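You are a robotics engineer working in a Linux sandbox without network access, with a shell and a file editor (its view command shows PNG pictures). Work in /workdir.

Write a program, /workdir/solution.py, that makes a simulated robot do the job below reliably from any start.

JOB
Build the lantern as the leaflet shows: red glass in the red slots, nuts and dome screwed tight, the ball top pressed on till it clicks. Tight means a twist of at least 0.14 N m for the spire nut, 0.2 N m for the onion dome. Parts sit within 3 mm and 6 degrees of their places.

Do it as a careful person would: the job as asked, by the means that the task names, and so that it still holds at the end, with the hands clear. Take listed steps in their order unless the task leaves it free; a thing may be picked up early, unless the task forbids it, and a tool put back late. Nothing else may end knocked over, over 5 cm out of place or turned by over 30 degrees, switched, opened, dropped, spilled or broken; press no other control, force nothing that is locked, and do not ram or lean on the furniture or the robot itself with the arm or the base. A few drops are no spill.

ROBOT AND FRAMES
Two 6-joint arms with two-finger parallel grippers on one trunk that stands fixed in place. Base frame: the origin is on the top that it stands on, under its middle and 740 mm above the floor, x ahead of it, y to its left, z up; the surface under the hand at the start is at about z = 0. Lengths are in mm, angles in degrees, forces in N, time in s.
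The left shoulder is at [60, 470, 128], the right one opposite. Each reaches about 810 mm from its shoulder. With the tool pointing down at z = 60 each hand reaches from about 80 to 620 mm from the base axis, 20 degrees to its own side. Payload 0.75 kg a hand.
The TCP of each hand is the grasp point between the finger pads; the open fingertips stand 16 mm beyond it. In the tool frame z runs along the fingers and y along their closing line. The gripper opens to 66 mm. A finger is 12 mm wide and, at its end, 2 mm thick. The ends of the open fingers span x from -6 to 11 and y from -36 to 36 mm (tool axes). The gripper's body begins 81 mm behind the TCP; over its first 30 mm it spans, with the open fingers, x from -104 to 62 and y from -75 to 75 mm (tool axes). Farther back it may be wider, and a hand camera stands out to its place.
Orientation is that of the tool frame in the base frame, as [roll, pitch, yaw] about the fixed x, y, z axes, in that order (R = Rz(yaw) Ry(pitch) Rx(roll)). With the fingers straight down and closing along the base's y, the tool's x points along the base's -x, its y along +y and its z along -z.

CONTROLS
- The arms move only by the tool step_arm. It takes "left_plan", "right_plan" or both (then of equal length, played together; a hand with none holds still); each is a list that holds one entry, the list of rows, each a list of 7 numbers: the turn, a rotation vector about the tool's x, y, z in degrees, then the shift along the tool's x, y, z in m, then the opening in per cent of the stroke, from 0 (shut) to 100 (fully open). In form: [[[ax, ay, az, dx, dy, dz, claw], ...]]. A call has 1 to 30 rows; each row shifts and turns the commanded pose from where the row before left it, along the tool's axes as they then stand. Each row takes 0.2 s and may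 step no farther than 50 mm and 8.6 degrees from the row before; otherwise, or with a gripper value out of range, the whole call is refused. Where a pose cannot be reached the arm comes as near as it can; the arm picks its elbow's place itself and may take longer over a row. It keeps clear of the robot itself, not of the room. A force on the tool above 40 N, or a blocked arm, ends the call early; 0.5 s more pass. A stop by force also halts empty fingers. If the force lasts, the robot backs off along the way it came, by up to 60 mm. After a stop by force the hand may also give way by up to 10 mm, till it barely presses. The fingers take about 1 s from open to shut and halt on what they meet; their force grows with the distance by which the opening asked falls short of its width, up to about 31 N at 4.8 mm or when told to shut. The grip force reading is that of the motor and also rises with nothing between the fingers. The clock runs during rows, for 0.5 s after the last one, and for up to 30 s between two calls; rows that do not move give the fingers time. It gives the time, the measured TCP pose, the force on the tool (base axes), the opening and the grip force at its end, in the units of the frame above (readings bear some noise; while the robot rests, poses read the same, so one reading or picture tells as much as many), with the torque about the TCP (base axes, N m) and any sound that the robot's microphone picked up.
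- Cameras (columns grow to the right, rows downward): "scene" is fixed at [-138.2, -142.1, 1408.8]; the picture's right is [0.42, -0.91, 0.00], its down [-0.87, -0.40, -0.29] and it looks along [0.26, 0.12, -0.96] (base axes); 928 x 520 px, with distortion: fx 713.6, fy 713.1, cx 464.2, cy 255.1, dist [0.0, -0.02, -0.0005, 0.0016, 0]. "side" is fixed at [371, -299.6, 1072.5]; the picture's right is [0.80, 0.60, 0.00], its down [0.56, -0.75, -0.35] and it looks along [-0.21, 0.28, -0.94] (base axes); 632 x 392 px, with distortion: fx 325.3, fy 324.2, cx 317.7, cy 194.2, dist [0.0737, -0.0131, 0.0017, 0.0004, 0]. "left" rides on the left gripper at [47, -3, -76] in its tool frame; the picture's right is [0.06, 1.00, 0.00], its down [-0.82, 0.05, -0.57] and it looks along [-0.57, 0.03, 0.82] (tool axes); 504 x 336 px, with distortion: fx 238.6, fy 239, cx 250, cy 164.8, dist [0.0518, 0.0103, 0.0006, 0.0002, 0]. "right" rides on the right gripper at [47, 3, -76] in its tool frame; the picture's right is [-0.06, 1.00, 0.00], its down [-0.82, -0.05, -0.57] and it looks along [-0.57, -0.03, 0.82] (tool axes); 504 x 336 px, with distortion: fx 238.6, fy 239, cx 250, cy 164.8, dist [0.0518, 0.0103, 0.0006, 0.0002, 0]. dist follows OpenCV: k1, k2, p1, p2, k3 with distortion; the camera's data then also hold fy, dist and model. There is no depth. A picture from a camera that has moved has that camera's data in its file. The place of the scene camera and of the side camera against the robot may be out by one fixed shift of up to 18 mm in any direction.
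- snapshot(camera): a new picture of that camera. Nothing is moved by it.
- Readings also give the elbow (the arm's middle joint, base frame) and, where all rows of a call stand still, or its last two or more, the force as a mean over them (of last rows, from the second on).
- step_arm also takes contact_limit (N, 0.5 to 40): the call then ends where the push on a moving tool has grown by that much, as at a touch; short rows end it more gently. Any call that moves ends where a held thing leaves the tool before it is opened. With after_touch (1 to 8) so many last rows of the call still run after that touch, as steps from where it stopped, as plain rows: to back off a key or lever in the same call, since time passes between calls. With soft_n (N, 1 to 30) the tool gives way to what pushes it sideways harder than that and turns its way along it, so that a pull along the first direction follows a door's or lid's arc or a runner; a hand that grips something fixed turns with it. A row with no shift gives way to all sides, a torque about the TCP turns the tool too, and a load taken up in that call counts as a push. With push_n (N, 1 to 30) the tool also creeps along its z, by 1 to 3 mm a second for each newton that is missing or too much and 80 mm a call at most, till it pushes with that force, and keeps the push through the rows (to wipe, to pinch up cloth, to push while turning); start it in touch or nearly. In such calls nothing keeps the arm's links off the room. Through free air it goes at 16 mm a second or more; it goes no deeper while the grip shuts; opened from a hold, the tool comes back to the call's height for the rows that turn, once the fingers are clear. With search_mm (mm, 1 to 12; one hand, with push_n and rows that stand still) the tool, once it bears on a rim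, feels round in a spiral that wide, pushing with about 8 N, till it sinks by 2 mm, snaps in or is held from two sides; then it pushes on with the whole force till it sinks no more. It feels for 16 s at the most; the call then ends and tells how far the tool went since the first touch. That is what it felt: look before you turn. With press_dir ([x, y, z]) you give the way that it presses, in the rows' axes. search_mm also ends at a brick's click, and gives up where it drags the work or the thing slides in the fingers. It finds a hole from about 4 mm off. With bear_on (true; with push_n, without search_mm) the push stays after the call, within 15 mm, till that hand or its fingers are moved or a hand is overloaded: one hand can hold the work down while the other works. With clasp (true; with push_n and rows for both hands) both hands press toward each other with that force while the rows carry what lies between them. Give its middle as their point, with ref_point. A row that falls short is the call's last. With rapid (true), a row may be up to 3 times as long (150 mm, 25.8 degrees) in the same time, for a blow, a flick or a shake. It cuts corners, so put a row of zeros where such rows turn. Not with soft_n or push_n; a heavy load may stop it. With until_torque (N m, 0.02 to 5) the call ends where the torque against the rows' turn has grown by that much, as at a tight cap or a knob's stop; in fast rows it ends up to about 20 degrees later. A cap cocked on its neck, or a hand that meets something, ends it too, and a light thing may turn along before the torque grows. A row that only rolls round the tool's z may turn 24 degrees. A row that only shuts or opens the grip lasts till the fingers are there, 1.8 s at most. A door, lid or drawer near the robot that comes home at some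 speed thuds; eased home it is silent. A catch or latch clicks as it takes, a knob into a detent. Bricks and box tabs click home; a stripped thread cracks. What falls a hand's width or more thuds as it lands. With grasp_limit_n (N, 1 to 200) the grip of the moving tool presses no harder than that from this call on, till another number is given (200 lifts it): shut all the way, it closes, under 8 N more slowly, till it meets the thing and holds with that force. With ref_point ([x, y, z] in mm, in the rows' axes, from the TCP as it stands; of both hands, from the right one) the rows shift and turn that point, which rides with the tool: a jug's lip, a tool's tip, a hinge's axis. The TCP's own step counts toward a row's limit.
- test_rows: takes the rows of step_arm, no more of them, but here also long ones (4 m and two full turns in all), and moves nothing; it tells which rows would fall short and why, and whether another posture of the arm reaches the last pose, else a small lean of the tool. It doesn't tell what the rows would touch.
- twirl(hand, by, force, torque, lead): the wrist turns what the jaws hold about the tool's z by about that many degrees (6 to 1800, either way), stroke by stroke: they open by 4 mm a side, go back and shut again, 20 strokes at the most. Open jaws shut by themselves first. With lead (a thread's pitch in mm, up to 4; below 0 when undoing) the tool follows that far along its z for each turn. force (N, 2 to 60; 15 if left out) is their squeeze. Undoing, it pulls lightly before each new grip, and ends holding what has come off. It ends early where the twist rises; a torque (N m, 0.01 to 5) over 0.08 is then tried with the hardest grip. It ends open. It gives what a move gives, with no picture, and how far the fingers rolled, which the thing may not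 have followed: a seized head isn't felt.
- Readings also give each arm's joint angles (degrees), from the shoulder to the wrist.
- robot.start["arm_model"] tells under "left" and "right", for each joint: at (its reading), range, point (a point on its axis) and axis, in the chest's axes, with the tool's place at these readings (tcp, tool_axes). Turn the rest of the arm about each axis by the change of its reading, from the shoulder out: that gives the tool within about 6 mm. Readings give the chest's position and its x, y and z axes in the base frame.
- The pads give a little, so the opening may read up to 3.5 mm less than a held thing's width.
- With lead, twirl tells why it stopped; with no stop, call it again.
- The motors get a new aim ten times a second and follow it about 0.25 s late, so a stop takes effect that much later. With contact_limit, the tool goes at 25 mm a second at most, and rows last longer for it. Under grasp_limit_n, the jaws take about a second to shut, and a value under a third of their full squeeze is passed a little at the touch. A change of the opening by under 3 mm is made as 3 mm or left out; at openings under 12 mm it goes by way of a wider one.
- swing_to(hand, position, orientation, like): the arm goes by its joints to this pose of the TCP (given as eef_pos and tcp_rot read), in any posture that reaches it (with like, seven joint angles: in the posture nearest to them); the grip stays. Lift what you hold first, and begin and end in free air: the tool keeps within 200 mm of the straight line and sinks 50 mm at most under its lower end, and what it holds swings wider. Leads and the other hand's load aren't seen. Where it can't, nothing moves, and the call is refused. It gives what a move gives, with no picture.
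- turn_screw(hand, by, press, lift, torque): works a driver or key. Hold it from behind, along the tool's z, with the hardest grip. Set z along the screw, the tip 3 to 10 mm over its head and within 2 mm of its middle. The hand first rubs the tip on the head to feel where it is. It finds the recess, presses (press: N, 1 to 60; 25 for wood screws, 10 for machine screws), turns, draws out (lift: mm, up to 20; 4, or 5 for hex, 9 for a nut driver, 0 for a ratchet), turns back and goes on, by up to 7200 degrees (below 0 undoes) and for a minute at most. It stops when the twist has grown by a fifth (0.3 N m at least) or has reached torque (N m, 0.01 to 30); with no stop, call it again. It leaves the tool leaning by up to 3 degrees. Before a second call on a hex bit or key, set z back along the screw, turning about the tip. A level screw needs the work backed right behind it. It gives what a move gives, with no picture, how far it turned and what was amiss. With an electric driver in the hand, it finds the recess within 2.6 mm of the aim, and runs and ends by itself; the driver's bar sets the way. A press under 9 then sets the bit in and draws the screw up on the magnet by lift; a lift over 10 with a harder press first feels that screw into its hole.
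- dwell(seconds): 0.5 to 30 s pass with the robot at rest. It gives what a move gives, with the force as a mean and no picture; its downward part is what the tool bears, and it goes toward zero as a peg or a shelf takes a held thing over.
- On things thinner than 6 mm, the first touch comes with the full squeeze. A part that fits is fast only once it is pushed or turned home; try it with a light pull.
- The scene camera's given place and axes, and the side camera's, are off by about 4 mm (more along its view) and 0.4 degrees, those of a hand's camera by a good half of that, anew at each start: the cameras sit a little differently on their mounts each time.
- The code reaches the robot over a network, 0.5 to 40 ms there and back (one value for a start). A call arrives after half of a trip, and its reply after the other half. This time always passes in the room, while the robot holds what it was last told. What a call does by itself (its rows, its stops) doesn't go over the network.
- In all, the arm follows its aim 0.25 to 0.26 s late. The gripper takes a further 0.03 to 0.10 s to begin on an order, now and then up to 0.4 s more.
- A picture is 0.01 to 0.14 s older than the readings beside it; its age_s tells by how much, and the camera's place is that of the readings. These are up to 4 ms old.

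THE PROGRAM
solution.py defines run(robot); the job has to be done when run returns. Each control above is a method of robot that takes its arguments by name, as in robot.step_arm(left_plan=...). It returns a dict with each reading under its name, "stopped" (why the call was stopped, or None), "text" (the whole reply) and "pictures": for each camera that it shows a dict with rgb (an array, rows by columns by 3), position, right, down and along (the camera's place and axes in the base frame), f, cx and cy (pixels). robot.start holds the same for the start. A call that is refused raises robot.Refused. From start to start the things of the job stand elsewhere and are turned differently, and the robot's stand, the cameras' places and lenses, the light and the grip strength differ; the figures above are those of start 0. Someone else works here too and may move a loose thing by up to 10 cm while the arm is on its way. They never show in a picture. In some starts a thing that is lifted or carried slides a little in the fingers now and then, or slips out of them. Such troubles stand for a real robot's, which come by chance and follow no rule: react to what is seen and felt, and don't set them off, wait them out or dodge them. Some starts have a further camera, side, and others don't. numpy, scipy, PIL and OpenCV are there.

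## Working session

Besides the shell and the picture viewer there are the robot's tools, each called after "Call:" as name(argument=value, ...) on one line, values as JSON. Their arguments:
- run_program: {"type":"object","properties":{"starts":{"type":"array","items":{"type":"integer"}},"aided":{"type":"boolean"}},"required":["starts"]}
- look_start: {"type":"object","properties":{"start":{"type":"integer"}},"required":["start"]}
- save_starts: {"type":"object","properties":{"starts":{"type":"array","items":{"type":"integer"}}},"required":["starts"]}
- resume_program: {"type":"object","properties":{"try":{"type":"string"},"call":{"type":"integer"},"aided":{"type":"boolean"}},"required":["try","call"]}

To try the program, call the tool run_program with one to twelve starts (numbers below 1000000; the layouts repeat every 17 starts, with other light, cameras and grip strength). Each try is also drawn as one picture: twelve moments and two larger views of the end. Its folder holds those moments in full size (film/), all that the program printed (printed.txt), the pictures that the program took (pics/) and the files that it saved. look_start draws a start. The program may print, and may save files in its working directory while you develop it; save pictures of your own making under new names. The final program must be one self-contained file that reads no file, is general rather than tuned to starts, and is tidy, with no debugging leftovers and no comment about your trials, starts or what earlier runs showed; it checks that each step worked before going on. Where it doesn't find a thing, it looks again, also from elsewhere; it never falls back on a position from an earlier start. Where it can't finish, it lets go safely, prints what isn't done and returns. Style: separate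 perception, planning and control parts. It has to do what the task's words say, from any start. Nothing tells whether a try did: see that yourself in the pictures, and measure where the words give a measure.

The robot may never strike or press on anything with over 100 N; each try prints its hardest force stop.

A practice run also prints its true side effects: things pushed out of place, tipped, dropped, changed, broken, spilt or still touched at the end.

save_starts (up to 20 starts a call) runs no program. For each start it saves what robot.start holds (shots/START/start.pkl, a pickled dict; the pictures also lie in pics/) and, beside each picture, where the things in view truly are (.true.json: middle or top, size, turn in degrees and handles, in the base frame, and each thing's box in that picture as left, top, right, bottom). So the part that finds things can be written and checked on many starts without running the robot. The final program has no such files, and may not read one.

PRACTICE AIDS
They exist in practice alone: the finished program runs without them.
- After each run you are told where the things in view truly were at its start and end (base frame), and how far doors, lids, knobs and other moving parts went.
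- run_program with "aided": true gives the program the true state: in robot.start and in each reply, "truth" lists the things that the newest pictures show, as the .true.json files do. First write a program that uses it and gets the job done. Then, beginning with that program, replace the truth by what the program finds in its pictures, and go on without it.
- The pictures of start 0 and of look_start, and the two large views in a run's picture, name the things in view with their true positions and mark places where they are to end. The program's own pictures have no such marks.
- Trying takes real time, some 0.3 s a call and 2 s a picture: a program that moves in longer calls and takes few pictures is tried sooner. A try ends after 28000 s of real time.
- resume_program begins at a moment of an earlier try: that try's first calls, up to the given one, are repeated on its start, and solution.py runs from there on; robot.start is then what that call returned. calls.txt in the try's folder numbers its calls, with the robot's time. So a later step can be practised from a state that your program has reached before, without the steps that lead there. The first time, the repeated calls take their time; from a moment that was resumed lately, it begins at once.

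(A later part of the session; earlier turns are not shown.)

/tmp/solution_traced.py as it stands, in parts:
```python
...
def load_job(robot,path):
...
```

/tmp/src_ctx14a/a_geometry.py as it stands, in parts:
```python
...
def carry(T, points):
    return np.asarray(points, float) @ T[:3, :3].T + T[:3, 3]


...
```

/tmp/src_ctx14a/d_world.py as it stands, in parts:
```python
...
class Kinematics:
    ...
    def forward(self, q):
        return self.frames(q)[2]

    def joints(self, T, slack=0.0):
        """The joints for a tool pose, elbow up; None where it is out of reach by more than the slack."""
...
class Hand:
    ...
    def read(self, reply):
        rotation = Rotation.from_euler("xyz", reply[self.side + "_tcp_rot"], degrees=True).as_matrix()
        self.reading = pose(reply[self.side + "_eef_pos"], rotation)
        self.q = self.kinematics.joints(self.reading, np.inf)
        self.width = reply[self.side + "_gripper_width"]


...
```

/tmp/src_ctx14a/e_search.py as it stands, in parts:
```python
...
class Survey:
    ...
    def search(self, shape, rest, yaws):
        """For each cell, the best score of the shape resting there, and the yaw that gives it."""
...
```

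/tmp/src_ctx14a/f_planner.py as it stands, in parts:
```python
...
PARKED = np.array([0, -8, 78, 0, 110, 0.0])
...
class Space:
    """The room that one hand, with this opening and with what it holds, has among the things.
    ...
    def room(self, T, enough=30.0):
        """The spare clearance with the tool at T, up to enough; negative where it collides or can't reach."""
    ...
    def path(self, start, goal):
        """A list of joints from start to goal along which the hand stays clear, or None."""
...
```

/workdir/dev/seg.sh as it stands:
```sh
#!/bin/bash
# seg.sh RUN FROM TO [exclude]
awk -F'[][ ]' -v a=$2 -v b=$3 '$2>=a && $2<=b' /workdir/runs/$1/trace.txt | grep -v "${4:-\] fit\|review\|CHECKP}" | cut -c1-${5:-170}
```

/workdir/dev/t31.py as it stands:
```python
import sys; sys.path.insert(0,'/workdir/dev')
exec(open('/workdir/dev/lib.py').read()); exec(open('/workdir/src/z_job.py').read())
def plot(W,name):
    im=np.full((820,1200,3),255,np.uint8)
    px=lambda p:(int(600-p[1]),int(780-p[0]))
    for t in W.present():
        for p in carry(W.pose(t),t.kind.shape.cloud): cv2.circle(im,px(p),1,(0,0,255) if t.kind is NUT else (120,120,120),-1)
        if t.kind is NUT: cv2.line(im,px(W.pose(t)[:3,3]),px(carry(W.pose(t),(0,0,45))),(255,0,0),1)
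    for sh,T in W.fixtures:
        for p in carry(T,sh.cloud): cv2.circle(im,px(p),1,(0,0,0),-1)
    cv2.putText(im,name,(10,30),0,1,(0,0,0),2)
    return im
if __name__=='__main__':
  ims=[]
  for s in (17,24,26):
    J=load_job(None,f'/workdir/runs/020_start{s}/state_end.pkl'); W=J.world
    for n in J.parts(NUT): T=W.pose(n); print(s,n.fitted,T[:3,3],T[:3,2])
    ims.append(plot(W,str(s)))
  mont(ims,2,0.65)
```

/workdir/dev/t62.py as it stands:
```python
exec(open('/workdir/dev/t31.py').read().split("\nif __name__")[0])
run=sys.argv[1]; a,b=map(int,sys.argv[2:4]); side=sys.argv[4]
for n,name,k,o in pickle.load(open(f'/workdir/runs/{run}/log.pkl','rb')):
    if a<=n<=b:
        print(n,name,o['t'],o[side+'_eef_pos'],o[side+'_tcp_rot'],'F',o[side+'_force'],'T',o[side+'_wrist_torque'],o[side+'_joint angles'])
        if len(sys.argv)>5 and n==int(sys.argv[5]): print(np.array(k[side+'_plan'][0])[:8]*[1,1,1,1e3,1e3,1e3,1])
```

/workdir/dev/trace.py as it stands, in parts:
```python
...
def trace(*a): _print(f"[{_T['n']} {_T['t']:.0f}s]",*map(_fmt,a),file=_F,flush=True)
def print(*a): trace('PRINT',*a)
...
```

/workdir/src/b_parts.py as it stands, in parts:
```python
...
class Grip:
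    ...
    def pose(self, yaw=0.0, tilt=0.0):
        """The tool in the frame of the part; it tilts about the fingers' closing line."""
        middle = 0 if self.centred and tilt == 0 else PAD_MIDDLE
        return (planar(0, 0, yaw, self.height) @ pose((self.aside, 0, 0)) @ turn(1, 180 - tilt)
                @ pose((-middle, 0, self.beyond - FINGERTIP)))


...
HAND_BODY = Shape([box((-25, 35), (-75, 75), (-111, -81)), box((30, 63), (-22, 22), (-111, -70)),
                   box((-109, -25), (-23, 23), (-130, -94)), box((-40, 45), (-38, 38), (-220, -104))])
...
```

```bash
cd /workdir && export OMP_NUM_THREADS=1 OPENBLAS_NUM_THREADS=1 && dev/seg.sh 036_start63 596 618 "\] fit\|review\|CHECKP\|settle" | head -30; python3 dev/t62.py 036_start63 600 612 right | cut -c1-200; cat > dev/t63.py <<'E'
exec(open('/workdir/dev/t31.py').read().split("\nif __name__")[0])
def trace_exits(*a): print('exits',a[:2],len(a[2]))
J=load_job(None,'/workdir/runs/036_start63/state_noway607.pkl'); W=J.world
h=W.hands['right']; T=W.pose(h); print(T, h.q, h.width, W.hands['left'].q, W.pose(W.hands['left'])[:3,3])
sp=Space(W,h,h.width); print(sp.room(T)); q=h.kinematics.joints(T,np.inf); print(q)
G=h.kinematics.forward(PARKED); print(G[:3,3],sp.room(G))
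print(sp.path(q,sp.joints(G)))
im=plot(W,'x'); px=lambda p:(int(600-p[1]),int(780-p[0]))
for hh in W.hands.values():
  for p in carry(W.pose(hh),HAND_BODY.cloud): cv2.circle(im,px(p),1,(0,160,0),-1)
cv2.imwrite('/tmp/a.png',im)
E
python3 dev/t63.py
```

```text
[601 789s] sink 4.00 reached 3.55 [ 0.17  0.52 -0.45  0.15  0.04  0.19] [3.2, -5.9, 5.3]
[602 790s] sink -2.00 reached -0.47 [ 0.68 -0.12  1.53  0.05 -0.07  0.24] [2.6, -6.5, 10.0]
[603 790s] across [ 0.16  0.72 -0.45]
[607 794s] placed panel [-0.39 -0.36 -0.55 -0.13  0.13  0.18]
[607 794s] DONE 13 panel [236.58 -50.81  63.17] 
[607 794s] move panel left 3.03 tilt 0.00 grip 83 2.40 9 direct True [316.85  -3.28  16.7 ]
[607 794s] PRINT Trouble: the right arm has no clear way.
[607 794s] TROUBLE the right arm has no clear way [352.27 389.49  59.17] ['use', 'park', '_travel2', 'travel'] 
[608 797s] PRINT Trouble: the right arm has no clear way.
[608 797s] TROUBLE the right arm has no clear way [352.27 389.49  59.17] ['look_round', 'close_views', 'use', 'park', '_travel2', 'travel'] 
[616 817s] move panel left 3.07 tilt 0.00 grip 83 2.40 9 direct True [317.17  -3.36  16.73]
600 step_arm 787.9 [146.7, -160.4, 90.8] [157.1, 17.1, 142.3] F [0.3, 1.2, 5.0] T [-0.2, -0.05, -0.13] [90.8, -5.4, 0.0, 128.9, -34.6, 53.1, 145.3]
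601 step_arm 789.0 [146.7, -160.6, 90.6] [157.1, 17.2, 142.3] F [0.4, 0.6, 3.8] T [-0.2, -0.05, -0.14] [90.8, -5.4, 0.0, 128.9, -34.6, 53.1, 145.3]
602 step_arm 790.0 [146.6, -160.8, 90.4] [157.1, 17.2, 142.3] F [0.7, 1.0, 4.2] T [-0.16, -0.08, -0.09] [90.8, -5.4, 0.0, 129.0, -34.6, 53.1, 145.3]
604 step_arm 791.4 [146.6, -161.0, 90.1] [157.2, 17.2, 142.3] F [-1.0, 0.8, 4.7] T [-0.25, -0.06, -0.17] [90.8, -5.4, 0.0, 129.0, -34.6, 53.1, 145.3]
605 step_arm 792.7 [146.5, -161.1, 89.9] [157.2, 17.2, 142.3] F [-0.5, -0.2, 4.9] T [-0.26, -0.06, -0.18] [90.8, -5.3, 0.0, 129.0, -34.6, 53.1, 145.3]
606 step_arm 794.1 [146.4, -161.1, 89.8] [157.2, 17.2, 142.4] F [-0.7, -0.4, 4.3] T [-0.24, -0.09, -0.12] [90.8, -5.3, 0.0, 129.1, -34.6, 53.1, 145.3]
608 step_arm 797.0 [146.4, -161.3, 89.4] [157.3, 17.3, 142.4] F [-1.3, -1.1, 2.8] T [-0.17, -0.08, -0.12] [90.8, -5.3, 0.0, 129.1, -34.6, 53.1, 145.3]
609 step_arm 800.8 [146.6, -161.5, 88.8] [157.3, 17.3, 142.4] F [-0.5, -1.1, 2.5] T [-0.17, -0.03, -0.13] [90.8, -5.3, 0.0, 129.2, -34.6, 53.0, 145.3]
610 step_arm 807.2 [293.2, -466.7, 333.9] [177.6, -1.3, -178.9] F [0.9, 1.4, -9.9] T [-0.11, -0.38, -0.05] [-1.2, -19.5, 0.0, 89.4, 2.5, 111.4, -1.4]
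611 step_arm 810.8 [293.2, -466.8, 335.1] [177.5, -1.1, -178.9] F [1.6, 1.1, -5.8] T [-0.06, -0.32, -0.07] [-1.3, -19.5, 0.0, 89.2, 2.6, 111.5, -1.5]
[[  -0.77    0.44    0.46  141.36]
 [   0.57    0.8     0.19 -150.93]
 [  -0.29    0.41   -0.87   92.7 ]
 [   0.      0.      0.      1.  ]] [ 90.81   5.9  117.83 -34.63  53.08 145.36] 65.9 [-75.96  41.3   54.45  -0.79  74.69  16.03] [191.33 -42.95 131.63]
8.752969306433648
[ 92.25   5.96 117.78 -36.98  51.35 147.19]
[ 299.34 -470.1   333.79] 30.0
exits (25.0, np.float64(8.752969306433712)) 2
exits (25.0, 30.0) 5
exits (15.0, np.float64(8.752969306433712)) 2
exits (15.0, 30.0) 5
exits (6.0, np.float64(8.752969306433712)) 2
exits (6.0, 30.0) 5
exits (1.0, np.float64(8.752969306433712)) 3
exits (1.0, 30.0) 5
None
```

```bash
cd /workdir && grep "\] run\|\] tighten\|regrip\|gripped nut\|DONE 1[6-9]" runs/036_start60/trace.txt | cut -c1-130 | sed -n 1,42p; grep -h "gripped nut" runs/03[36]_start*/trace.txt | awk '{print $6}' | sort -n | awk '{a[NR]=$1} END{print a[1],a[int(NR/10)],a[int(NR/2)],a[NR]}'
```

```text
[205 319s] gripped nut 18.00 26.90 [8.0, -10.7, -0.3]
[226 347s] gripped nut 17.70 26.70 [2.5, 1.6, 5.8]
[595 744s] gripped nut 18.00 27.30 [-3.3, -9.8, 4.6]
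[614 787s] gripped nut 18.00 27.00 [0.2, -1.1, 6.4]
[662 858s] gripped nut 18.00 27.20 [1.0, 2.7, 8.8]
[685 885s] gripped nut 17.70 26.90 [1.0, 2.8, 8.6]
[705 907s] run [-0.01  0.06  0.02  0.02] 17.70
[710 914s] regrip 5.50 [-0.36  0.31 18.59]
[712 918s] run [0.04 0.03] 18.00
[719 926s] regrip 4.54 [-0.43  0.41 19.03]
[721 930s] run [ 0.01 -0.01] 17.70
[730 940s] regrip 3.57 [ 0.87  0.57 18.72]
[732 945s] run [0.04 0.02] 17.70
[739 953s] regrip 2.91 [ 0.56  0.72 18.63]
[741 957s] run [0.06 0.05] 18.00
[746 964s] regrip 1.66 [ 1.38  0.35 21.  ]
[748 968s] run [0.01 0.01] 17.70
[757 978s] regrip 0.93 [-0.25  0.71 19.66]
[765 985s] run [0.02 0.07 0.09 0.02 0.03 0.01 0.01 0.02] 17.70
[771 992s] regrip -0.35 [-0.47  0.45 19.34]
[773 994s] run [0.08 0.13] 18.00
[779 999s] regrip -1.27 [ 2.45 -0.64 18.99]
[788 1006s] tighten [0.18 0.19 0.2  0.16 0.18 0.2  0.07 0.2 ] 17.70
[794 1012s] regrip -0.67 [ 1.1   0.42 18.8 ]
[795 1013s] run [0.18] 17.70
[801 1019s] regrip -0.76 [ 2.53 -0.53 19.1 ]
[810 1025s] tighten [0.23 0.11 0.22 0.16 0.13 0.19 0.18 0.17] 18.00
[815 1031s] regrip -0.81 [ 0.94  0.65 18.41]
[816 1032s] run [0.15] 17.70
[821 1037s] regrip -1.12 [ 3.38 -0.73 20.27]
[830 1043s] tighten [0.17 0.16 0.16 0.19 0.09 0.15 0.2  0.15] 17.70
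[832 1046s] DONE 16 nut [259.43   5.51 129.11] 
[842 1055s] gripped nut 17.70 27.10 [-11.9, -17.6, 0.5]
[863 1079s] run [0.05 0.04 0.03 0.02] 17.70
[871 1088s] regrip 5.92 [ 0.63  0.55 18.52]
[873 1092s] run [-0.02  0.03] 17.70
[878 1098s] regrip 5.09 [ 0.    0.85 20.73]
[880 1103s] run [ 0.03 -0.03] 18.00
[887 1111s] regrip 4.13 [ 1.22  0.7  19.04]
[889 1115s] run [0.01 0.05] 18.00
[894 1122s] regrip 3.59 [ 0.79  0.34 20.34]
[896 1126s] run [0.08 0.09] 17.70
20.30 25.80 31.10 33.70
```

```bash
cd /workdir && export OMP_NUM_THREADS=1 OPENBLAS_NUM_THREADS=1 && cat > dev/t64.py <<'E'
import pickle,glob,re,numpy as np
np.set_printoptions(precision=3,suppress=True,linewidth=200)
for d in sorted(glob.glob('/workdir/runs/03[36]_start*')):
    L=pickle.load(open(d+'/log.pkl','rb')); back=[];fwd=[];gf=[]
    for n,name,k,o in L:
        if name!='step_arm': continue
        side='left' if 'left_plan' in k else 'right'; R=np.array(k[side+'_plan'][0])
        if np.abs(R[:,[0,1,3,4,5]]).max()<1e-9 and np.abs(R[:,2]).sum()>30:
            tw=o[side+'_wrist_torque'][2]
            if R[-1,6]>0 and R[:,2].sum()<0: back.append(tw)
            elif R[-1,6]==0 and o[side+'_gripper_width']<25 and R[:,2].sum()>100: fwd.append(tw); gf.append(o[side+'_grip_force'])
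    T=[np.array(re.search(r'\[([^\[]*)\] (\S+)$',l.strip())[1].split(),float) for l in open(d+'/trace.txt') if '] tighten' in l and float(l.split()[-1])<30]
    if T: print(d[-11:],'grip',np.median(gf),'back %.3f sd %.3f'%(np.mean(back),np.std(back)),'fwd %.3f'%np.median(fwd),'tight mean',np.array([t.mean() for t in T]))
E
python3 dev/t64.py
```

```text
033_start52 grip 33.0 back -0.012 sd 0.035 fwd 0.045 tight mean [0.275 0.285 0.285]
033_start53 grip 26.0 back -0.008 sd 0.022 fwd 0.030 tight mean [0.193 0.18  0.179 0.165 0.175]
033_start55 grip 32.95 back -0.003 sd 0.017 fwd 0.040 tight mean [0.263 0.29  0.29 ]
033_start56 grip 27.0 back -0.013 sd 0.019 fwd 0.030 tight mean [0.17  0.146 0.164 0.155 0.177 0.18  0.171 0.184]
033_start57 grip 33.1 back -0.002 sd 0.028 fwd 0.040 tight mean [0.227 0.28  0.29 ]
033_start58 grip 28.15 back -0.009 sd 0.025 fwd 0.020 tight mean [0.19  0.191 0.16  0.169 0.19 ]
033_start59 grip 26.1 back -0.013 sd 0.025 fwd 0.035 tight mean [0.203 0.201 0.19 ]
036_start60 grip 27.0 back -0.004 sd 0.024 fwd 0.030 tight mean [0.172 0.174 0.159 0.177 0.159 0.15  0.191]
036_start61 grip 29.1 back -0.008 sd 0.024 fwd 0.050 tight mean [0.236 0.218 0.21 ]
036_start62 grip 33.1 back -0.003 sd 0.030 fwd 0.030 tight mean [0.257 0.268 0.287]
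036_start63 grip 31.0 back -0.014 sd 0.028 fwd 0.025 tight mean [0.24 0.28 0.26]
036_start64 grip 33.1 back 0.001 sd 0.018 fwd 0.020 tight mean [0.235 0.215 0.23 ]
036_start65 grip 33.0 back -0.002 sd 0.022 fwd 0.030 tight mean [0.29  0.26  0.223]
036_start66 grip 21.05 back -0.005 sd 0.022 fwd 0.035 tight mean [0.195 0.21  0.217]
036_start67 grip 33.2 back -0.010 sd 0.023 fwd 0.030 tight mean [0.211 0.247 0.202]
```

```bash
cd /workdir && python3 dev/build.py src/z_job.py dev/state.py dev/trace.py && python3 dev/names.py; cat > dev/sum.sh <<'E'
#!/bin/bash
for d in /workdir/runs/$1_start*; do echo "== ${d##*/} $(grep -c rocked $d/trace.txt) rocks, $(grep 'PRINT' $d/trace.txt | tail -1 | cut -c1-90)"; grep "TROUBLE\|REPLY.*\(force\|thud\|crack\|blocked\|left the tool\)\|Stopped\|PRINT no arm" $d/trace.txt | sed 's/; the commanded pose.*//' | cut -c1-170 | head -${2:-8}; done
E
chmod +x dev/sum.sh
```

```text
unused ['finger_solids', 'load_job']
unused methods []
```

Call:
run_program(starts=[68,69,70,71,72,73,74,75,76,77,78,79])

```text
start 68: the program ran to its end; ended at 1306 s after 883 calls; force stops 0; side effects: none; picture: runs/037_start68/film.png
truly, at the start (base frame, mm): lantern base middle [316.0, 15.0, 63.0], turned 88.0 degrees; candle socket middle [166.0, 47.0, 14.0], turned 5.0 degrees; short candle middle [419.0, -111.0, 29.0], turned 112.0 degrees; lantern column middle [184.0, 370.0, 60.0], turned -110.0 degrees; pierced brass panel middle [288.0, 449.0, 59.0], turned -29.0 degrees; lantern column middle [167.0, 323.0, 60.0], turned -110.0 degrees; red glass panel middle [292.0, 299.0, 59.0], turned -29.0 degrees; lantern column middle [150.0, 276.0, 60.0], turned -110.0 degrees; pierced brass panel middle [289.0, 399.0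, 59.0], turned -29.0 degrees; lantern column middle [133.0, 229.0, 60.0], turned -110.0 degrees; red glass panel middle [293.0, 249.0, 59.0], turned -29.0 degrees; lantern column middle [116.0, 182.0, 60.0], turned -110.0 degrees; pierced brass panel middle [291.0, 349.0, 59.0], turned -29.0 degrees; lantern column middle [99.0, 135.0, 60.0], turned -110.0 degrees; red glass panel middle [294.0, 200.0, 59.0], turned -29.0 degrees; lantern roof middle [272.0, -191.0, 14.0], turned -112.0 degrees
truly, at the end (base frame, mm): lantern base middle [316.0, 15.0, 63.0], turned 88.0 degrees; candle socket middle [316.0, 15.0, 30.0], turned 36.0 degrees; short candle middle [315.0, 15.0, 57.0], turned 127.0 degrees; lantern column middle [263.0, 47.0, 64.0], turned -170.0 degrees; pierced brass panel middle [289.0, 61.0, 63.0], turned -152.0 degrees; lantern column middle [318.0, 77.0, 64.0], turned -151.0 degrees; red glass panel middle [265.0, 15.0, 63.0], turned -92.0 degrees; lantern column middle [261.0, -15.0, 64.0], turned -103.0 degrees; pierced brass panel middle [288.0, -31.0, 63.0], turned -32.0 degrees; lantern column middle [371.0, 44.0, 64.0], turned -77.0 degrees; red glass panel middle [346.0, 62.0, 63.0], turned -32.0 degrees; lantern column middle [315.0, -48.0, 64.0], turned -151.0 degrees; pierced brass panel middle [370.0, 12.0, 63.0], turned -92.0 degrees; lantern column middle [369.0, -18.0, 64.0], turned -170.0 degrees; red glass panel middle [341.0, -32.0, 63.0], turned -152.0 degrees; lantern roof middle [272.0, -191.0, 14.0], turned -112.0 degrees
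troubles 2 | [883 1306s] PRINT Not fitted: roof, dome, ball, nut, nut, nut | [883 1306s] real 1654.15 cpu 209.86 MB 233

start 69: the program ran to its end; ended at 1456 s after 1171 calls; force stops 0; side effects: none; picture: runs/037_start69/film.png
truly, at the start (base frame, mm): lantern base middle [295.0, -98.0, 63.0], turned -104.0 degrees; candle socket middle [430.0, -172.0, 14.0], turned -165.0 degrees; short candle middle [459.0, -266.0, 29.0], turned 60.0 degrees; lantern column middle [307.0, 307.0, 60.0], turned -107.0 degrees; pierced brass panel middle [414.0, 297.0, 59.0], turned -29.0 degrees; lantern column middle [293.0, 259.0, 60.0], turned -107.0 degrees; red glass panel middle [417.0, 147.0, 59.0], turned -29.0 degrees; lantern column middle [279.0, 211.0, 60.0], turned -107.0 degrees; pierced brass panel middle [415.0, 247.0, 59.0], turned -29.0 degrees; lantern column middle [264.0, 163.0, 60.0], turned -107.0 degrees; red glass panel middle [418.0, 97.0, 59.0], turned -29.0 degrees; lantern column middle [250.0, 115.0, 60.0], turned -107.0 degrees; pierced brass panel middle [416.0, 197.0, 59.0], turned -29.0 degrees; lantern column middle [236.0, 67.0, 60.0], turned -107.0 degrees; red glass panel middle [419.0, 47.0, 59.0], turned -29.0 degrees; lantern roof middle [257.0, -337.0, 14.0], turned -74.0 degrees
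truly, at the end (base frame, mm): lantern base middle [294.0, -99.0, 63.0], turned -103.0 degrees; candle socket middle [294.0, -99.0, 30.0], turned -148.0 degrees; short candle middle [294.0, -99.0, 57.0], turned 79.0 degrees; lantern column middle [248.0, -56.0, 64.0], turned -149.0 degrees; pierced brass panel middle [242.0, -86.0, 63.0], turned -104.0 degrees; lantern column middle [308.0, -38.0, 64.0], turned -136.0 degrees; red glass panel middle [278.0, -48.0, 63.0], turned 17.0 degrees; lantern column middle [235.0, -117.0, 64.0], turned -118.0 degrees; pierced brass panel middle [328.0, -61.0, 63.0], turned -43.0 degrees; lantern column middle [354.0, -81.0, 64.0], turned -133.0 degrees; red glass panel middle [257.0, -138.0, 63.0], turned -43.0 degrees; lantern column middle [279.0, -159.0, 64.0], turned -118.0 degrees; pierced brass panel middle [310.0, -150.0, 63.0], turned -163.0 degrees; lantern column middle [340.0, -142.0, 64.0], turned -135.0 degrees; red glass panel middle [347.0, -111.0, 63.0], turned 77.0 degrees; lantern roof middle [294.0, -99.0, 126.0], turned -103.0 degrees
troubles 0 | [1171 1456s] PRINT The lantern is built. | [1171 1456s] real 2148.05 cpu 148.36 MB 240

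start 70: the program ran to its end; ended at 1599 s after 1203 calls; force stops 0; side effects: none; picture: runs/037_start70/film.png
truly, at the start (base frame, mm): lantern base middle [266.0, -19.0, 63.0], turned -93.0 degrees; candle socket middle [398.0, -94.0, 14.0], turned 98.0 degrees; lantern column middle [248.0, 364.0, 60.0], turned -80.0 degrees; pierced brass panel middle [377.0, 368.0, 59.0], turned -29.0 degrees; lantern column middle [257.0, 314.0, 60.0], turned -80.0 degrees; red glass panel middle [379.0, 218.0, 59.0], turned -29.0 degrees; lantern column middle [266.0, 265.0, 60.0], turned -80.0 degrees; pierced brass panel middle [378.0, 318.0, 59.0], turned -29.0 degrees; lantern column middle [275.0, 216.0, 60.0], turned -80.0 degrees; red glass panel middle [379.0, 168.0, 59.0], turned -29.0 degrees; lantern column middle [284.0, 167.0, 60.0], turned -80.0 degrees; pierced brass panel middle [378.0, 268.0, 59.0], turned -29.0 degrees; lantern column middle [293.0, 118.0, 60.0], turned -80.0 degrees; red glass panel middle [380.0, 118.0, 59.0], turned -29.0 degrees; lantern roof middle [301.0, -295.0, 14.0], turned -89.0 degrees; spire nut middle [448.0, 145.0, 10.0], turned 82.0 degrees
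truly, at the end (base frame, mm): lantern base middle [261.0, -17.0, 63.0], turned -97.0 degrees; candle socket middle [261.0, -16.0, 30.0], turned 171.0 degrees; short candle middle [262.0, -16.0, 57.0], turned -105.0 degrees; lantern column middle [269.0, 45.0, 64.0], turned -113.0 degrees; pierced brass panel middle [294.0, 25.0, 63.0], turned -38.0 degrees; lantern column middle [212.0, 20.0, 64.0], turned -128.0 degrees; red glass panel middle [240.0, 33.0, 63.0], turned 23.0 degrees; lantern column middle [319.0, 7.0, 64.0], turned -97.0 degrees; pierced brass panel middle [206.0, -10.0, 63.0], turned -97.0 degrees; lantern column middle [204.0, -41.0, 64.0], turned -109.0 degrees; red glass panel middle [314.0, -25.0, 63.0], turned -97.0 degrees; lantern column middle [311.0, -55.0, 64.0], turned -65.0 degrees; pierced brass panel middle [282.0, -64.0, 63.0], turned -157.0 degrees; lantern column middle [254.0, -78.0, 64.0], turned -97.0 degrees; red glass panel middle [230.0, -61.0, 63.0], turned -37.0 degrees; lantern roof middle [261.0, -16.0, 126.0], turned -97.0 degrees
troubles 4 | [1203 1598s] PRINT The lantern is built. | [1203 1598s] real 2279.54 cpu 202.70 MB 239

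start 71: the program ran to its end; ended at 1407 s after 1087 calls; force stops 0; side effects: none; picture: runs/037_start71/film.png
truly, at the start (base frame, mm): lantern base middle [289.0, -57.0, 63.0], turned -94.0 degrees; candle socket middle [137.0, -193.0, 14.0], turned -69.0 degrees; short candle middle [403.0, 50.0, 29.0], turned 24.0 degrees; lantern column middle [300.0, 351.0, 60.0], turned -94.0 degrees; pierced brass panel middle [391.0, 373.0, 59.0], turned -23.0 degrees; lantern column middle [296.0, 301.0, 60.0], turned -94.0 degrees; red glass panel middle [409.0, 224.0, 59.0], turned -23.0 degrees; lantern column middle [293.0, 251.0, 60.0], turned -94.0 degrees; pierced brass panel middle [397.0, 323.0, 59.0], turned -23.0 degrees; lantern column middle [289.0, 202.0, 60.0], turned -94.0 degrees; red glass panel middle [415.0, 174.0, 59.0], turned -23.0 degrees; lantern column middle [286.0, 152.0, 60.0], turned -94.0 degrees; pierced brass panel middle [403.0, 274.0, 59.0], turned -23.0 degrees; lantern column middle [282.0, 102.0, 60.0], turned -94.0 degrees; red glass panel middle [421.0, 125.0, 59.0], turned -23.0 degrees; lantern roof middle [274.0, -342.0, 14.0], turned -1.0 degrees
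truly, at the end (base frame, mm): lantern base middle [286.0, -55.0, 63.0], turned -92.0 degrees; candle socket middle [286.0, -56.0, 30.0], turned -28.0 degrees; lantern column middle [289.0, 7.0, 64.0], turned -137.0 degrees; pierced brass panel middle [315.0, -10.0, 63.0], turned -33.0 degrees; lantern column middle [234.0, -23.0, 64.0], turned -123.0 degrees; red glass panel middle [262.0, -10.0, 63.0], turned 28.0 degrees; lantern column middle [342.0, -26.0, 64.0], turned -107.0 degrees; pierced brass panel middle [233.0, -55.0, 63.0], turned -92.0 degrees; lantern column middle [232.0, -85.0, 64.0], turned -112.0 degrees; red glass panel middle [340.0, -59.0, 63.0], turned -92.0 degrees; lantern column middle [339.0, -89.0, 64.0], turned -104.0 degrees; pierced brass panel middle [311.0, -103.0, 63.0], turned -152.0 degrees; lantern column middle [284.0, -117.0, 64.0], turned -107.0 degrees; red glass panel middle [256.0, -102.0, 63.0], turned -32.0 degrees; lantern roof middle [287.0, -54.0, 126.0], turned 28.0 degrees; spire nut middle [289.0, 7.0, 129.0], turned -139.0 degrees
troubles 1 | [1087 1407s] PRINT The lantern is built. | [1087 1407s] real 2063.08 cpu 152.07 MB 240

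start 72: the program ran to its end; ended at 1595 s after 1205 calls; force stops 0; side effects: none; picture: runs/037_start72/film.png
truly, at the start (base frame, mm): lantern base middle [287.0, -30.0, 63.0], turned -90.0 degrees; candle socket middle [410.0, -54.0, 14.0], turned -37.0 degrees; short candle middle [470.0, -367.0, 29.0], turned 70.0 degrees; lantern column middle [255.0, 371.0, 60.0], turned -87.0 degrees; pierced brass panel middle [448.0, 321.0, 59.0], turned -29.0 degrees; lantern column middle [257.0, 321.0, 60.0], turned -87.0 degrees; red glass panel middle [451.0, 171.0, 59.0], turned -29.0 degrees; lantern column middle [260.0, 271.0, 60.0], turned -87.0 degrees; pierced brass panel middle [449.0, 271.0, 59.0], turned -29.0 degrees; lantern column middle [263.0, 221.0, 60.0], turned -87.0 degrees; red glass panel middle [453.0, 121.0, 59.0], turned -29.0 degrees; lantern column middle [265.0, 171.0, 60.0], turned -87.0 degrees; pierced brass panel middle [450.0, 221.0, 59.0], turned -29.0 degrees; lantern column middle [268.0, 121.0, 60.0], turned -87.0 degrees; red glass panel middle [454.0, 71.0, 59.0], turned -29.0 degrees; lantern roof middle [278.0, -294.0, 14.0], turned 57.0 degrees
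truly, at the end (base frame, mm): lantern base middle [286.0, -34.0, 63.0], turned -91.0 degrees; candle socket middle [286.0, -34.0, 30.0], turned -38.0 degrees; short candle middle [286.0, -35.0, 57.0], turned 115.0 degrees; lantern column middle [287.0, 28.0, 64.0], turned -121.0 degrees; pierced brass panel middle [315.0, 12.0, 63.0], turned -31.0 degrees; lantern column middle [233.0, -2.0, 64.0], turned -122.0 degrees; red glass panel middle [261.0, 11.0, 63.0], turned -151.0 degrees; lantern column middle [341.0, -4.0, 64.0], turned -106.0 degrees; pierced brass panel middle [233.0, -34.0, 63.0], turned -91.0 degrees; lantern column middle [232.0, -65.0, 64.0], turned -104.0 degrees; red glass panel middle [340.0, -35.0, 63.0], turned -91.0 degrees; lantern column middle [339.0, -65.0, 64.0], turned -93.0 degrees; pierced brass panel middle [313.0, -80.0, 63.0], turned -151.0 degrees; lantern column middle [285.0, -96.0, 64.0], turned -105.0 degrees; red glass panel middle [258.0, -80.0, 63.0], turned -31.0 degrees; lantern roof middle [287.0, -34.0, 126.0], turned 29.0 degrees
troubles 2 | [1205 1595s] PRINT The lantern is built. | [1205 1595s] real 2280.80 cpu 197.80 MB 246

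start 73: the program ran to its end; ended at 1462 s after 1162 calls; force stops 0; side effects: none; picture: runs/037_start73/film.png
truly, at the start (base frame, mm): lantern base middle [247.0, -27.0, 63.0], turned -89.0 degrees; candle socket middle [512.0, -415.0, 14.0], turned 11.0 degrees; short candle middle [388.0, -121.0, 29.0], turned -100.0 degrees; lantern column middle [130.0, 351.0, 60.0], turned -62.0 degrees; pierced brass panel middle [373.0, 370.0, 59.0], turned -24.0 degrees; lantern column middle [153.0, 307.0, 60.0], turned -62.0 degrees; red glass panel middle [388.0, 221.0, 59.0], turned -24.0 degrees; lantern column middle [176.0, 263.0, 60.0], turned -62.0 degrees; pierced brass panel middle [378.0, 320.0, 59.0], turned -24.0 degrees; lantern column middle [199.0, 219.0, 60.0], turned -62.0 degrees; red glass panel middle [394.0, 171.0, 59.0], turned -24.0 degrees; lantern column middle [223.0, 174.0, 60.0], turned -62.0 degrees; pierced brass panel middle [383.0, 270.0, 59.0], turned -24.0 degrees; lantern column middle [246.0, 130.0, 60.0], turned -62.0 degrees; red glass panel middle [399.0, 121.0, 59.0], turned -24.0 degrees; lantern roof middle [261.0, -277.0, 14.0], turned -84.0 degrees
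truly, at the end (base frame, mm): lantern base middle [241.0, -35.0, 63.0], turned -88.0 degrees; candle socket middle [240.0, -35.0, 30.0], turned 11.0 degrees; short candle middle [241.0, -34.0, 57.0], turned -85.0 degrees; lantern column middle [239.0, 27.0, 64.0], turned -13.0 degrees; pierced brass panel middle [267.0, 12.0, 63.0], turned -29.0 degrees; lantern column middle [186.0, -6.0, 64.0], turned -76.0 degrees; red glass panel middle [212.0, 11.0, 63.0], turned -148.0 degrees; lantern column middle [294.0, -2.0, 64.0], turned -58.0 degrees; pierced brass panel middle [189.0, -37.0, 63.0], turned -88.0 degrees; lantern column middle [188.0, -68.0, 64.0], turned -76.0 degrees; red glass panel middle [294.0, -34.0, 63.0], turned -88.0 degrees; lantern column middle [295.0, -64.0, 64.0], turned -58.0 degrees; pierced brass panel middle [267.0, -78.0, 63.0], turned -148.0 degrees; lantern column middle [242.0, -96.0, 64.0], turned -73.0 degrees; red glass panel middle [217.0, -80.0, 63.0], turned -28.0 degrees; lantern roof middle [241.0, -35.0, 126.0], turned -88.0 degrees
troubles 2 | [1162 1462s] PRINT The lantern is built. | [1162 1462s] real 2195.51 cpu 161.94 MB 248

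start 74: the program ran to its end; ended at 1478 s after 1123 calls; force stops 0; side effects: none; picture: runs/037_start74/film.png
truly, at the start (base frame, mm): lantern base middle [287.0, -30.0, 63.0], turned -90.0 degrees; candle socket middle [472.0, -152.0, 14.0], turned -131.0 degrees; short candle middle [433.0, -59.0, 29.0], turned -93.0 degrees; lantern column middle [225.0, 409.0, 60.0], turned -97.0 degrees; pierced brass panel middle [331.0, 350.0, 59.0], turned -7.0 degrees; lantern column middle [219.0, 360.0, 60.0], turned -97.0 degrees; red glass panel middle [391.0, 212.0, 59.0], turned -7.0 degrees; lantern column middle [213.0, 310.0, 60.0], turned -97.0 degrees; pierced brass panel middle [351.0, 304.0, 59.0], turned -7.0 degrees; lantern column middle [207.0, 260.0, 60.0], turned -97.0 degrees; red glass panel middle [411.0, 167.0, 59.0], turned -7.0 degrees; lantern column middle [201.0, 211.0, 60.0], turned -97.0 degrees; pierced brass panel middle [371.0, 258.0, 59.0], turned -7.0 degrees; lantern column middle [194.0, 161.0, 60.0], turned -97.0 degrees; red glass panel middle [431.0, 121.0, 59.0], turned -7.0 degrees; lantern roof middle [234.0, -356.0, 14.0], turned 118.0 degrees
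truly, at the end (base frame, mm): lantern base middle [286.0, -29.0, 63.0], turned -90.0 degrees; candle socket middle [287.0, -29.0, 30.0], turned -114.0 degrees; short candle middle [287.0, -29.0, 57.0], turned -75.0 degrees; lantern column middle [286.0, 32.0, 64.0], turned -135.0 degrees; pierced brass panel middle [314.0, 17.0, 63.0], turned -30.0 degrees; lantern column middle [232.0, 2.0, 64.0], turned -137.0 degrees; red glass panel middle [257.0, 19.0, 63.0], turned 30.0 degrees; lantern column middle [341.0, 2.0, 64.0], turned -105.0 degrees; pierced brass panel middle [233.0, -28.0, 63.0], turned -90.0 degrees; lantern column middle [233.0, -61.0, 64.0], turned -121.0 degrees; red glass panel middle [340.0, -30.0, 63.0], turned -90.0 degrees; lantern column middle [341.0, -60.0, 64.0], turned -88.0 degrees; pierced brass panel middle [313.0, -76.0, 63.0], turned -150.0 degrees; lantern column middle [286.0, -92.0, 64.0], turned -120.0 degrees; red glass panel middle [260.0, -77.0, 63.0], turned -30.0 degrees; lantern roof middle [287.0, -29.0, 126.0], turned 150.0 degrees
troubles 0 | [1123 1478s] PRINT The lantern is built. | [1123 1478s] real 2194.97 cpu 191.79 MB 235

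start 75: the program ran to its end; ended at 1407 s after 1119 calls; force stops 0; side effects: none; picture: runs/037_start75/film.png
truly, at the start (base frame, mm): lantern base middle [264.0, -9.0, 63.0], turned -105.0 degrees; candle socket middle [396.0, -276.0, 14.0], turned 180.0 degrees; short candle middle [136.0, 42.0, 29.0], turned 75.0 degrees; lantern column middle [192.0, 459.0, 60.0], turned -86.0 degrees; pierced brass panel middle [396.0, 432.0, 59.0], turned -35.0 degrees; lantern column middle [195.0, 409.0, 60.0], turned -86.0 degrees; red glass panel middle [383.0, 283.0, 59.0], turned -35.0 degrees; lantern column middle [198.0, 359.0, 60.0], turned -86.0 degrees; pierced brass panel middle [392.0, 382.0, 59.0], turned -35.0 degrees; lantern column middle [202.0, 309.0, 60.0], turned -86.0 degrees; red glass panel middle [379.0, 233.0, 59.0], turned -35.0 degrees; lantern column middle [205.0, 259.0, 60.0], turned -86.0 degrees; pierced brass panel middle [387.0, 332.0, 59.0], turned -35.0 degrees; lantern column middle [208.0, 209.0, 60.0], turned -86.0 degrees; red glass panel middle [374.0, 183.0, 59.0], turned -35.0 degrees; lantern roof middle [150.0, -308.0, 14.0], turned -107.0 degrees
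truly, at the end (base frame, mm): lantern base middle [262.0, -18.0, 63.0], turned -107.0 degrees; candle socket middle [261.0, -18.0, 30.0], turned -152.0 degrees; short candle middle [261.0, -17.0, 57.0], turned 42.0 degrees; lantern column middle [220.0, 27.0, 64.0], turned -107.0 degrees; pierced brass panel middle [210.0, -3.0, 63.0], turned -107.0 degrees; lantern column middle [280.0, 41.0, 64.0], turned -122.0 degrees; red glass panel middle [249.0, 34.0, 63.0], turned 13.0 degrees; lantern column middle [201.0, -33.0, 64.0], turned -141.0 degrees; pierced brass panel middle [301.0, 18.0, 63.0], turned -47.0 degrees; lantern column middle [322.0, -4.0, 64.0], turned -107.0 degrees; red glass panel middle [223.0, -55.0, 63.0], turned -47.0 degrees; lantern column middle [243.0, -78.0, 64.0], turned -105.0 degrees; pierced brass panel middle [273.0, -70.0, 63.0], turned -167.0 degrees; lantern column middle [304.0, -64.0, 64.0], turned -138.0 degrees; red glass panel middle [313.0, -35.0, 63.0], turned -107.0 degrees; lantern roof middle [262.0, -18.0, 126.0], turned 133.0 degrees
troubles 0 | [1119 1407s] PRINT The lantern is built. | [1119 1407s] real 2116.05 cpu 160.14 MB 243

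start 76: the program ran to its end; ended at 1240 s after 982 calls; force stops 0; side effects: none; picture: runs/037_start76/film.png
truly, at the start (base frame, mm): lantern base middle [264.0, -51.0, 63.0], turned -108.0 degrees; candle socket middle [449.0, -252.0, 14.0], turned -155.0 degrees; short candle middle [419.0, -118.0, 29.0], turned 29.0 degrees; lantern column middle [268.0, 368.0, 60.0], turned -97.0 degrees; pierced brass panel middle [370.0, 376.0, 59.0], turned -33.0 degrees; lantern column middle [262.0, 318.0, 60.0], turned -97.0 degrees; red glass panel middle [363.0, 226.0, 59.0], turned -33.0 degrees; lantern column middle [257.0, 268.0, 60.0], turned -97.0 degrees; pierced brass panel middle [368.0, 326.0, 59.0], turned -33.0 degrees; lantern column middle [251.0, 219.0, 60.0], turned -97.0 degrees; red glass panel middle [361.0, 176.0, 59.0], turned -33.0 degrees; lantern column middle [245.0, 169.0, 60.0], turned -97.0 degrees; pierced brass panel middle [365.0, 276.0, 59.0], turned -33.0 degrees; lantern column middle [240.0, 119.0, 60.0], turned -97.0 degrees; red glass panel middle [358.0, 126.0, 59.0], turned -33.0 degrees; lantern roof middle [307.0, -429.0, 14.0], turned -74.0 degrees
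truly, at the end (base frame, mm): lantern base middle [258.0, -56.0, 63.0], turned -107.0 degrees; lantern column middle [217.0, -11.0, 64.0], turned -152.0 degrees; lantern column middle [277.0, 3.0, 64.0], turned -123.0 degrees; red glass panel middle [246.0, -4.0, 63.0], turned 13.0 degrees; lantern column middle [198.0, -70.0, 64.0], turned -122.0 degrees; pierced brass panel middle [298.0, -20.0, 63.0], turned -48.0 degrees; lantern column middle [319.0, -42.0, 64.0], turned -110.0 degrees; red glass panel middle [220.0, -94.0, 63.0], turned -48.0 degrees; lantern column middle [240.0, -116.0, 64.0], turned -123.0 degrees; pierced brass panel middle [271.0, -111.0, 63.0], turned -167.0 degrees; lantern column middle [300.0, -102.0, 64.0], turned -109.0 degrees; red glass panel middle [309.0, -72.0, 63.0], turned -107.0 degrees; lantern roof middle [258.0, -55.0, 126.0], turned 13.0 degrees; spire nut middle [300.0, -102.0, 129.0], turned -116.0 degrees; spire nut middle [277.0, 3.0, 129.0], turned -16.0 degrees; spire nut middle [198.0, -69.0, 129.0], turned 34.0 degrees
troubles 0 | [982 1240s] PRINT The lantern is built. | [982 1240s] real 1899.12 cpu 115.67 MB 241

start 77: the program ran to its end; ended at 1426 s after 1096 calls; force stops 0; side effects: none; picture: runs/037_start77/film.png
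truly, at the start (base frame, mm): lantern base middle [209.0, 38.0, 63.0], turned -91.0 degrees; candle socket middle [59.0, -217.0, 14.0], turned -49.0 degrees; short candle middle [387.0, -124.0, 29.0], turned 2.0 degrees; lantern column middle [206.0, 444.0, 60.0], turned -90.0 degrees; pierced brass panel middle [297.0, 446.0, 59.0], turned -24.0 degrees; lantern column middle [206.0, 394.0, 60.0], turned -90.0 degrees; red glass panel middle [311.0, 297.0, 59.0], turned -24.0 degrees; lantern column middle [206.0, 344.0, 60.0], turned -90.0 degrees; pierced brass panel middle [301.0, 396.0, 59.0], turned -24.0 degrees; lantern column middle [205.0, 294.0, 60.0], turned -90.0 degrees; red glass panel middle [316.0, 247.0, 59.0], turned -24.0 degrees; lantern column middle [205.0, 244.0, 60.0], turned -90.0 degrees; pierced brass panel middle [306.0, 346.0, 59.0], turned -24.0 degrees; lantern column middle [205.0, 194.0, 60.0], turned -90.0 degrees; red glass panel middle [321.0, 197.0, 59.0], turned -24.0 degrees; lantern roof middle [269.0, -303.0, 14.0], turned 162.0 degrees
truly, at the end (base frame, mm): lantern base middle [209.0, 37.0, 63.0], turned -92.0 degrees; candle socket middle [209.0, 37.0, 30.0], turned 173.0 degrees; short candle middle [210.0, 38.0, 57.0], turned 47.0 degrees; lantern column middle [211.0, 99.0, 64.0], turned 178.0 degrees; pierced brass panel middle [238.0, 82.0, 63.0], turned -32.0 degrees; lantern column middle [157.0, 70.0, 64.0], turned -131.0 degrees; red glass panel middle [185.0, 85.0, 63.0], turned -152.0 degrees; lantern column middle [263.0, 67.0, 64.0], turned -110.0 degrees; pierced brass panel middle [155.0, 39.0, 63.0], turned -92.0 degrees; lantern column middle [154.0, 8.0, 64.0], turned -120.0 degrees; red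 glass panel middle [263.0, 36.0, 63.0], turned -92.0 degrees; lantern column middle [261.0, 5.0, 64.0], turned -93.0 degrees; pierced brass panel middle [233.0, -11.0, 63.0], turned -152.0 degrees; lantern column middle [207.0, -25.0, 64.0], turned -172.0 degrees; red glass panel middle [181.0, -9.0, 63.0], turned -32.0 degrees; lantern roof middle [209.0, 37.0, 126.0], turned -92.0 degrees
troubles 1 | [1096 1426s] PRINT The lantern is built. | [1096 1426s] real 2096.55 cpu 164.97 MB 236

start 78: the program ran to its end; ended at 1420 s after 1082 calls; force stops 0; side effects: none; picture: runs/037_start78/film.png
truly, at the start (base frame, mm): lantern base middle [267.0, -23.0, 63.0], turned -92.0 degrees; candle socket middle [102.0, -137.0, 14.0], turned 112.0 degrees; short candle middle [474.0, -49.0, 29.0], turned 92.0 degrees; lantern column middle [255.0, 381.0, 60.0], turned -93.0 degrees; pierced brass panel middle [400.0, 298.0, 59.0], turned -29.0 degrees; lantern column middle [253.0, 331.0, 60.0], turned -93.0 degrees; red glass panel middle [403.0, 148.0, 59.0], turned -29.0 degrees; lantern column middle [250.0, 281.0, 60.0], turned -93.0 degrees; pierced brass panel middle [401.0, 248.0, 59.0], turned -29.0 degrees; lantern column middle [248.0, 231.0, 60.0], turned -93.0 degrees; red glass panel middle [404.0, 98.0, 59.0], turned -29.0 degrees; lantern column middle [246.0, 181.0, 60.0], turned -93.0 degrees; pierced brass panel middle [402.0, 198.0, 59.0], turned -29.0 degrees; lantern column middle [244.0, 131.0, 60.0], turned -93.0 degrees; red glass panel middle [405.0, 48.0, 59.0], turned -29.0 degrees; lantern roof middle [267.0, -448.0, 14.0], turned 1.0 degrees
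truly, at the end (base frame, mm): lantern base middle [266.0, -19.0, 63.0], turned -91.0 degrees; candle socket middle [266.0, -19.0, 30.0], turned 112.0 degrees; lantern column middle [267.0, 43.0, 64.0], turned -137.0 degrees; pierced brass panel middle [294.0, 27.0, 63.0], turned -31.0 degrees; lantern column middle [213.0, 13.0, 64.0], turned -134.0 degrees; red glass panel middle [240.0, 28.0, 63.0], turned 29.0 degrees; lantern column middle [320.0, 11.0, 64.0], turned -107.0 degrees; pierced brass panel middle [210.0, -17.0, 63.0], turned -91.0 degrees; lantern column middle [212.0, -49.0, 64.0], turned -121.0 degrees; red glass panel middle [320.0, -19.0, 63.0], turned -91.0 degrees; lantern column middle [320.0, -51.0, 64.0], turned -91.0 degrees; pierced brass panel middle [294.0, -68.0, 63.0], turned -151.0 degrees; lantern column middle [266.0, -81.0, 64.0], turned -106.0 degrees; red glass panel middle [240.0, -66.0, 63.0], turned -31.0 degrees; lantern roof middle [267.0, -19.0, 126.0], turned 29.0 degrees; spire nut middle [267.0, 43.0, 129.0], turned -148.0 degrees
troubles 0 | [1082 1420s] PRINT The lantern is built. | [1082 1420s] real 2106.00 cpu 203.08 MB 240

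start 79: the program ran to its end; ended at 1399 s after 1107 calls; force stops 0; side effects: none; picture: runs/037_start79/film.png
truly, at the start (base frame, mm): lantern base middle [276.0, -49.0, 63.0], turned -82.0 degrees; candle socket middle [132.0, -223.0, 14.0], turned -175.0 degrees; short candle middle [436.0, -57.0, 29.0], turned 57.0 degrees; lantern column middle [181.0, 404.0, 60.0], turned -84.0 degrees; pierced brass panel middle [324.0, 408.0, 59.0], turned -31.0 degrees; lantern column middle [186.0, 354.0, 60.0], turned -84.0 degrees; red glass panel middle [322.0, 258.0, 59.0], turned -31.0 degrees; lantern column middle [191.0, 304.0, 60.0], turned -84.0 degrees; pierced brass panel middle [323.0, 358.0, 59.0], turned -31.0 degrees; lantern column middle [196.0, 254.0, 60.0], turned -84.0 degrees; red glass panel middle [322.0, 208.0, 59.0], turned -31.0 degrees; lantern column middle [201.0, 205.0, 60.0], turned -84.0 degrees; pierced brass panel middle [323.0, 308.0, 59.0], turned -31.0 degrees; lantern column middle [206.0, 155.0, 60.0], turned -84.0 degrees; red glass panel middle [321.0, 158.0, 59.0], turned -31.0 degrees; lantern roof middle [264.0, -408.0, 14.0], turned 56.0 degrees
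truly, at the end (base frame, mm): lantern base middle [274.0, -51.0, 63.0], turned -83.0 degrees; candle socket middle [275.0, -51.0, 30.0], turned -167.0 degrees; short candle middle [275.0, -51.0, 57.0], turned 80.0 degrees; lantern column middle [266.0, 11.0, 64.0], turned 142.0 degrees; pierced brass panel middle [294.0, -4.0, 63.0], turned -23.0 degrees; lantern column middle [217.0, -27.0, 64.0], turned -113.0 degrees; red glass panel middle [243.0, -7.0, 63.0], turned -143.0 degrees; lantern column middle [324.0, -13.0, 64.0], turned -97.0 degrees; pierced brass panel middle [221.0, -59.0, 63.0], turned -83.0 degrees; lantern column middle [225.0, -89.0, 64.0], turned -97.0 degrees; red glass panel middle [328.0, -45.0, 63.0], turned -82.0 degrees; lantern column middle [332.0, -75.0, 64.0], turned -84.0 degrees; pierced brass panel middle [308.0, -93.0, 63.0], turned -142.0 degrees; lantern column middle [282.0, -112.0, 64.0], turned -114.0 degrees; red glass panel middle [252.0, -103.0, 63.0], turned -23.0 degrees; lantern roof middle [274.0, -50.0, 126.0], turned 157.0 degrees
troubles 0 | [1107 1399s] PRINT The lantern is built. | [1107 1399s] real 2122.31 cpu 141.99 MB 242
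```

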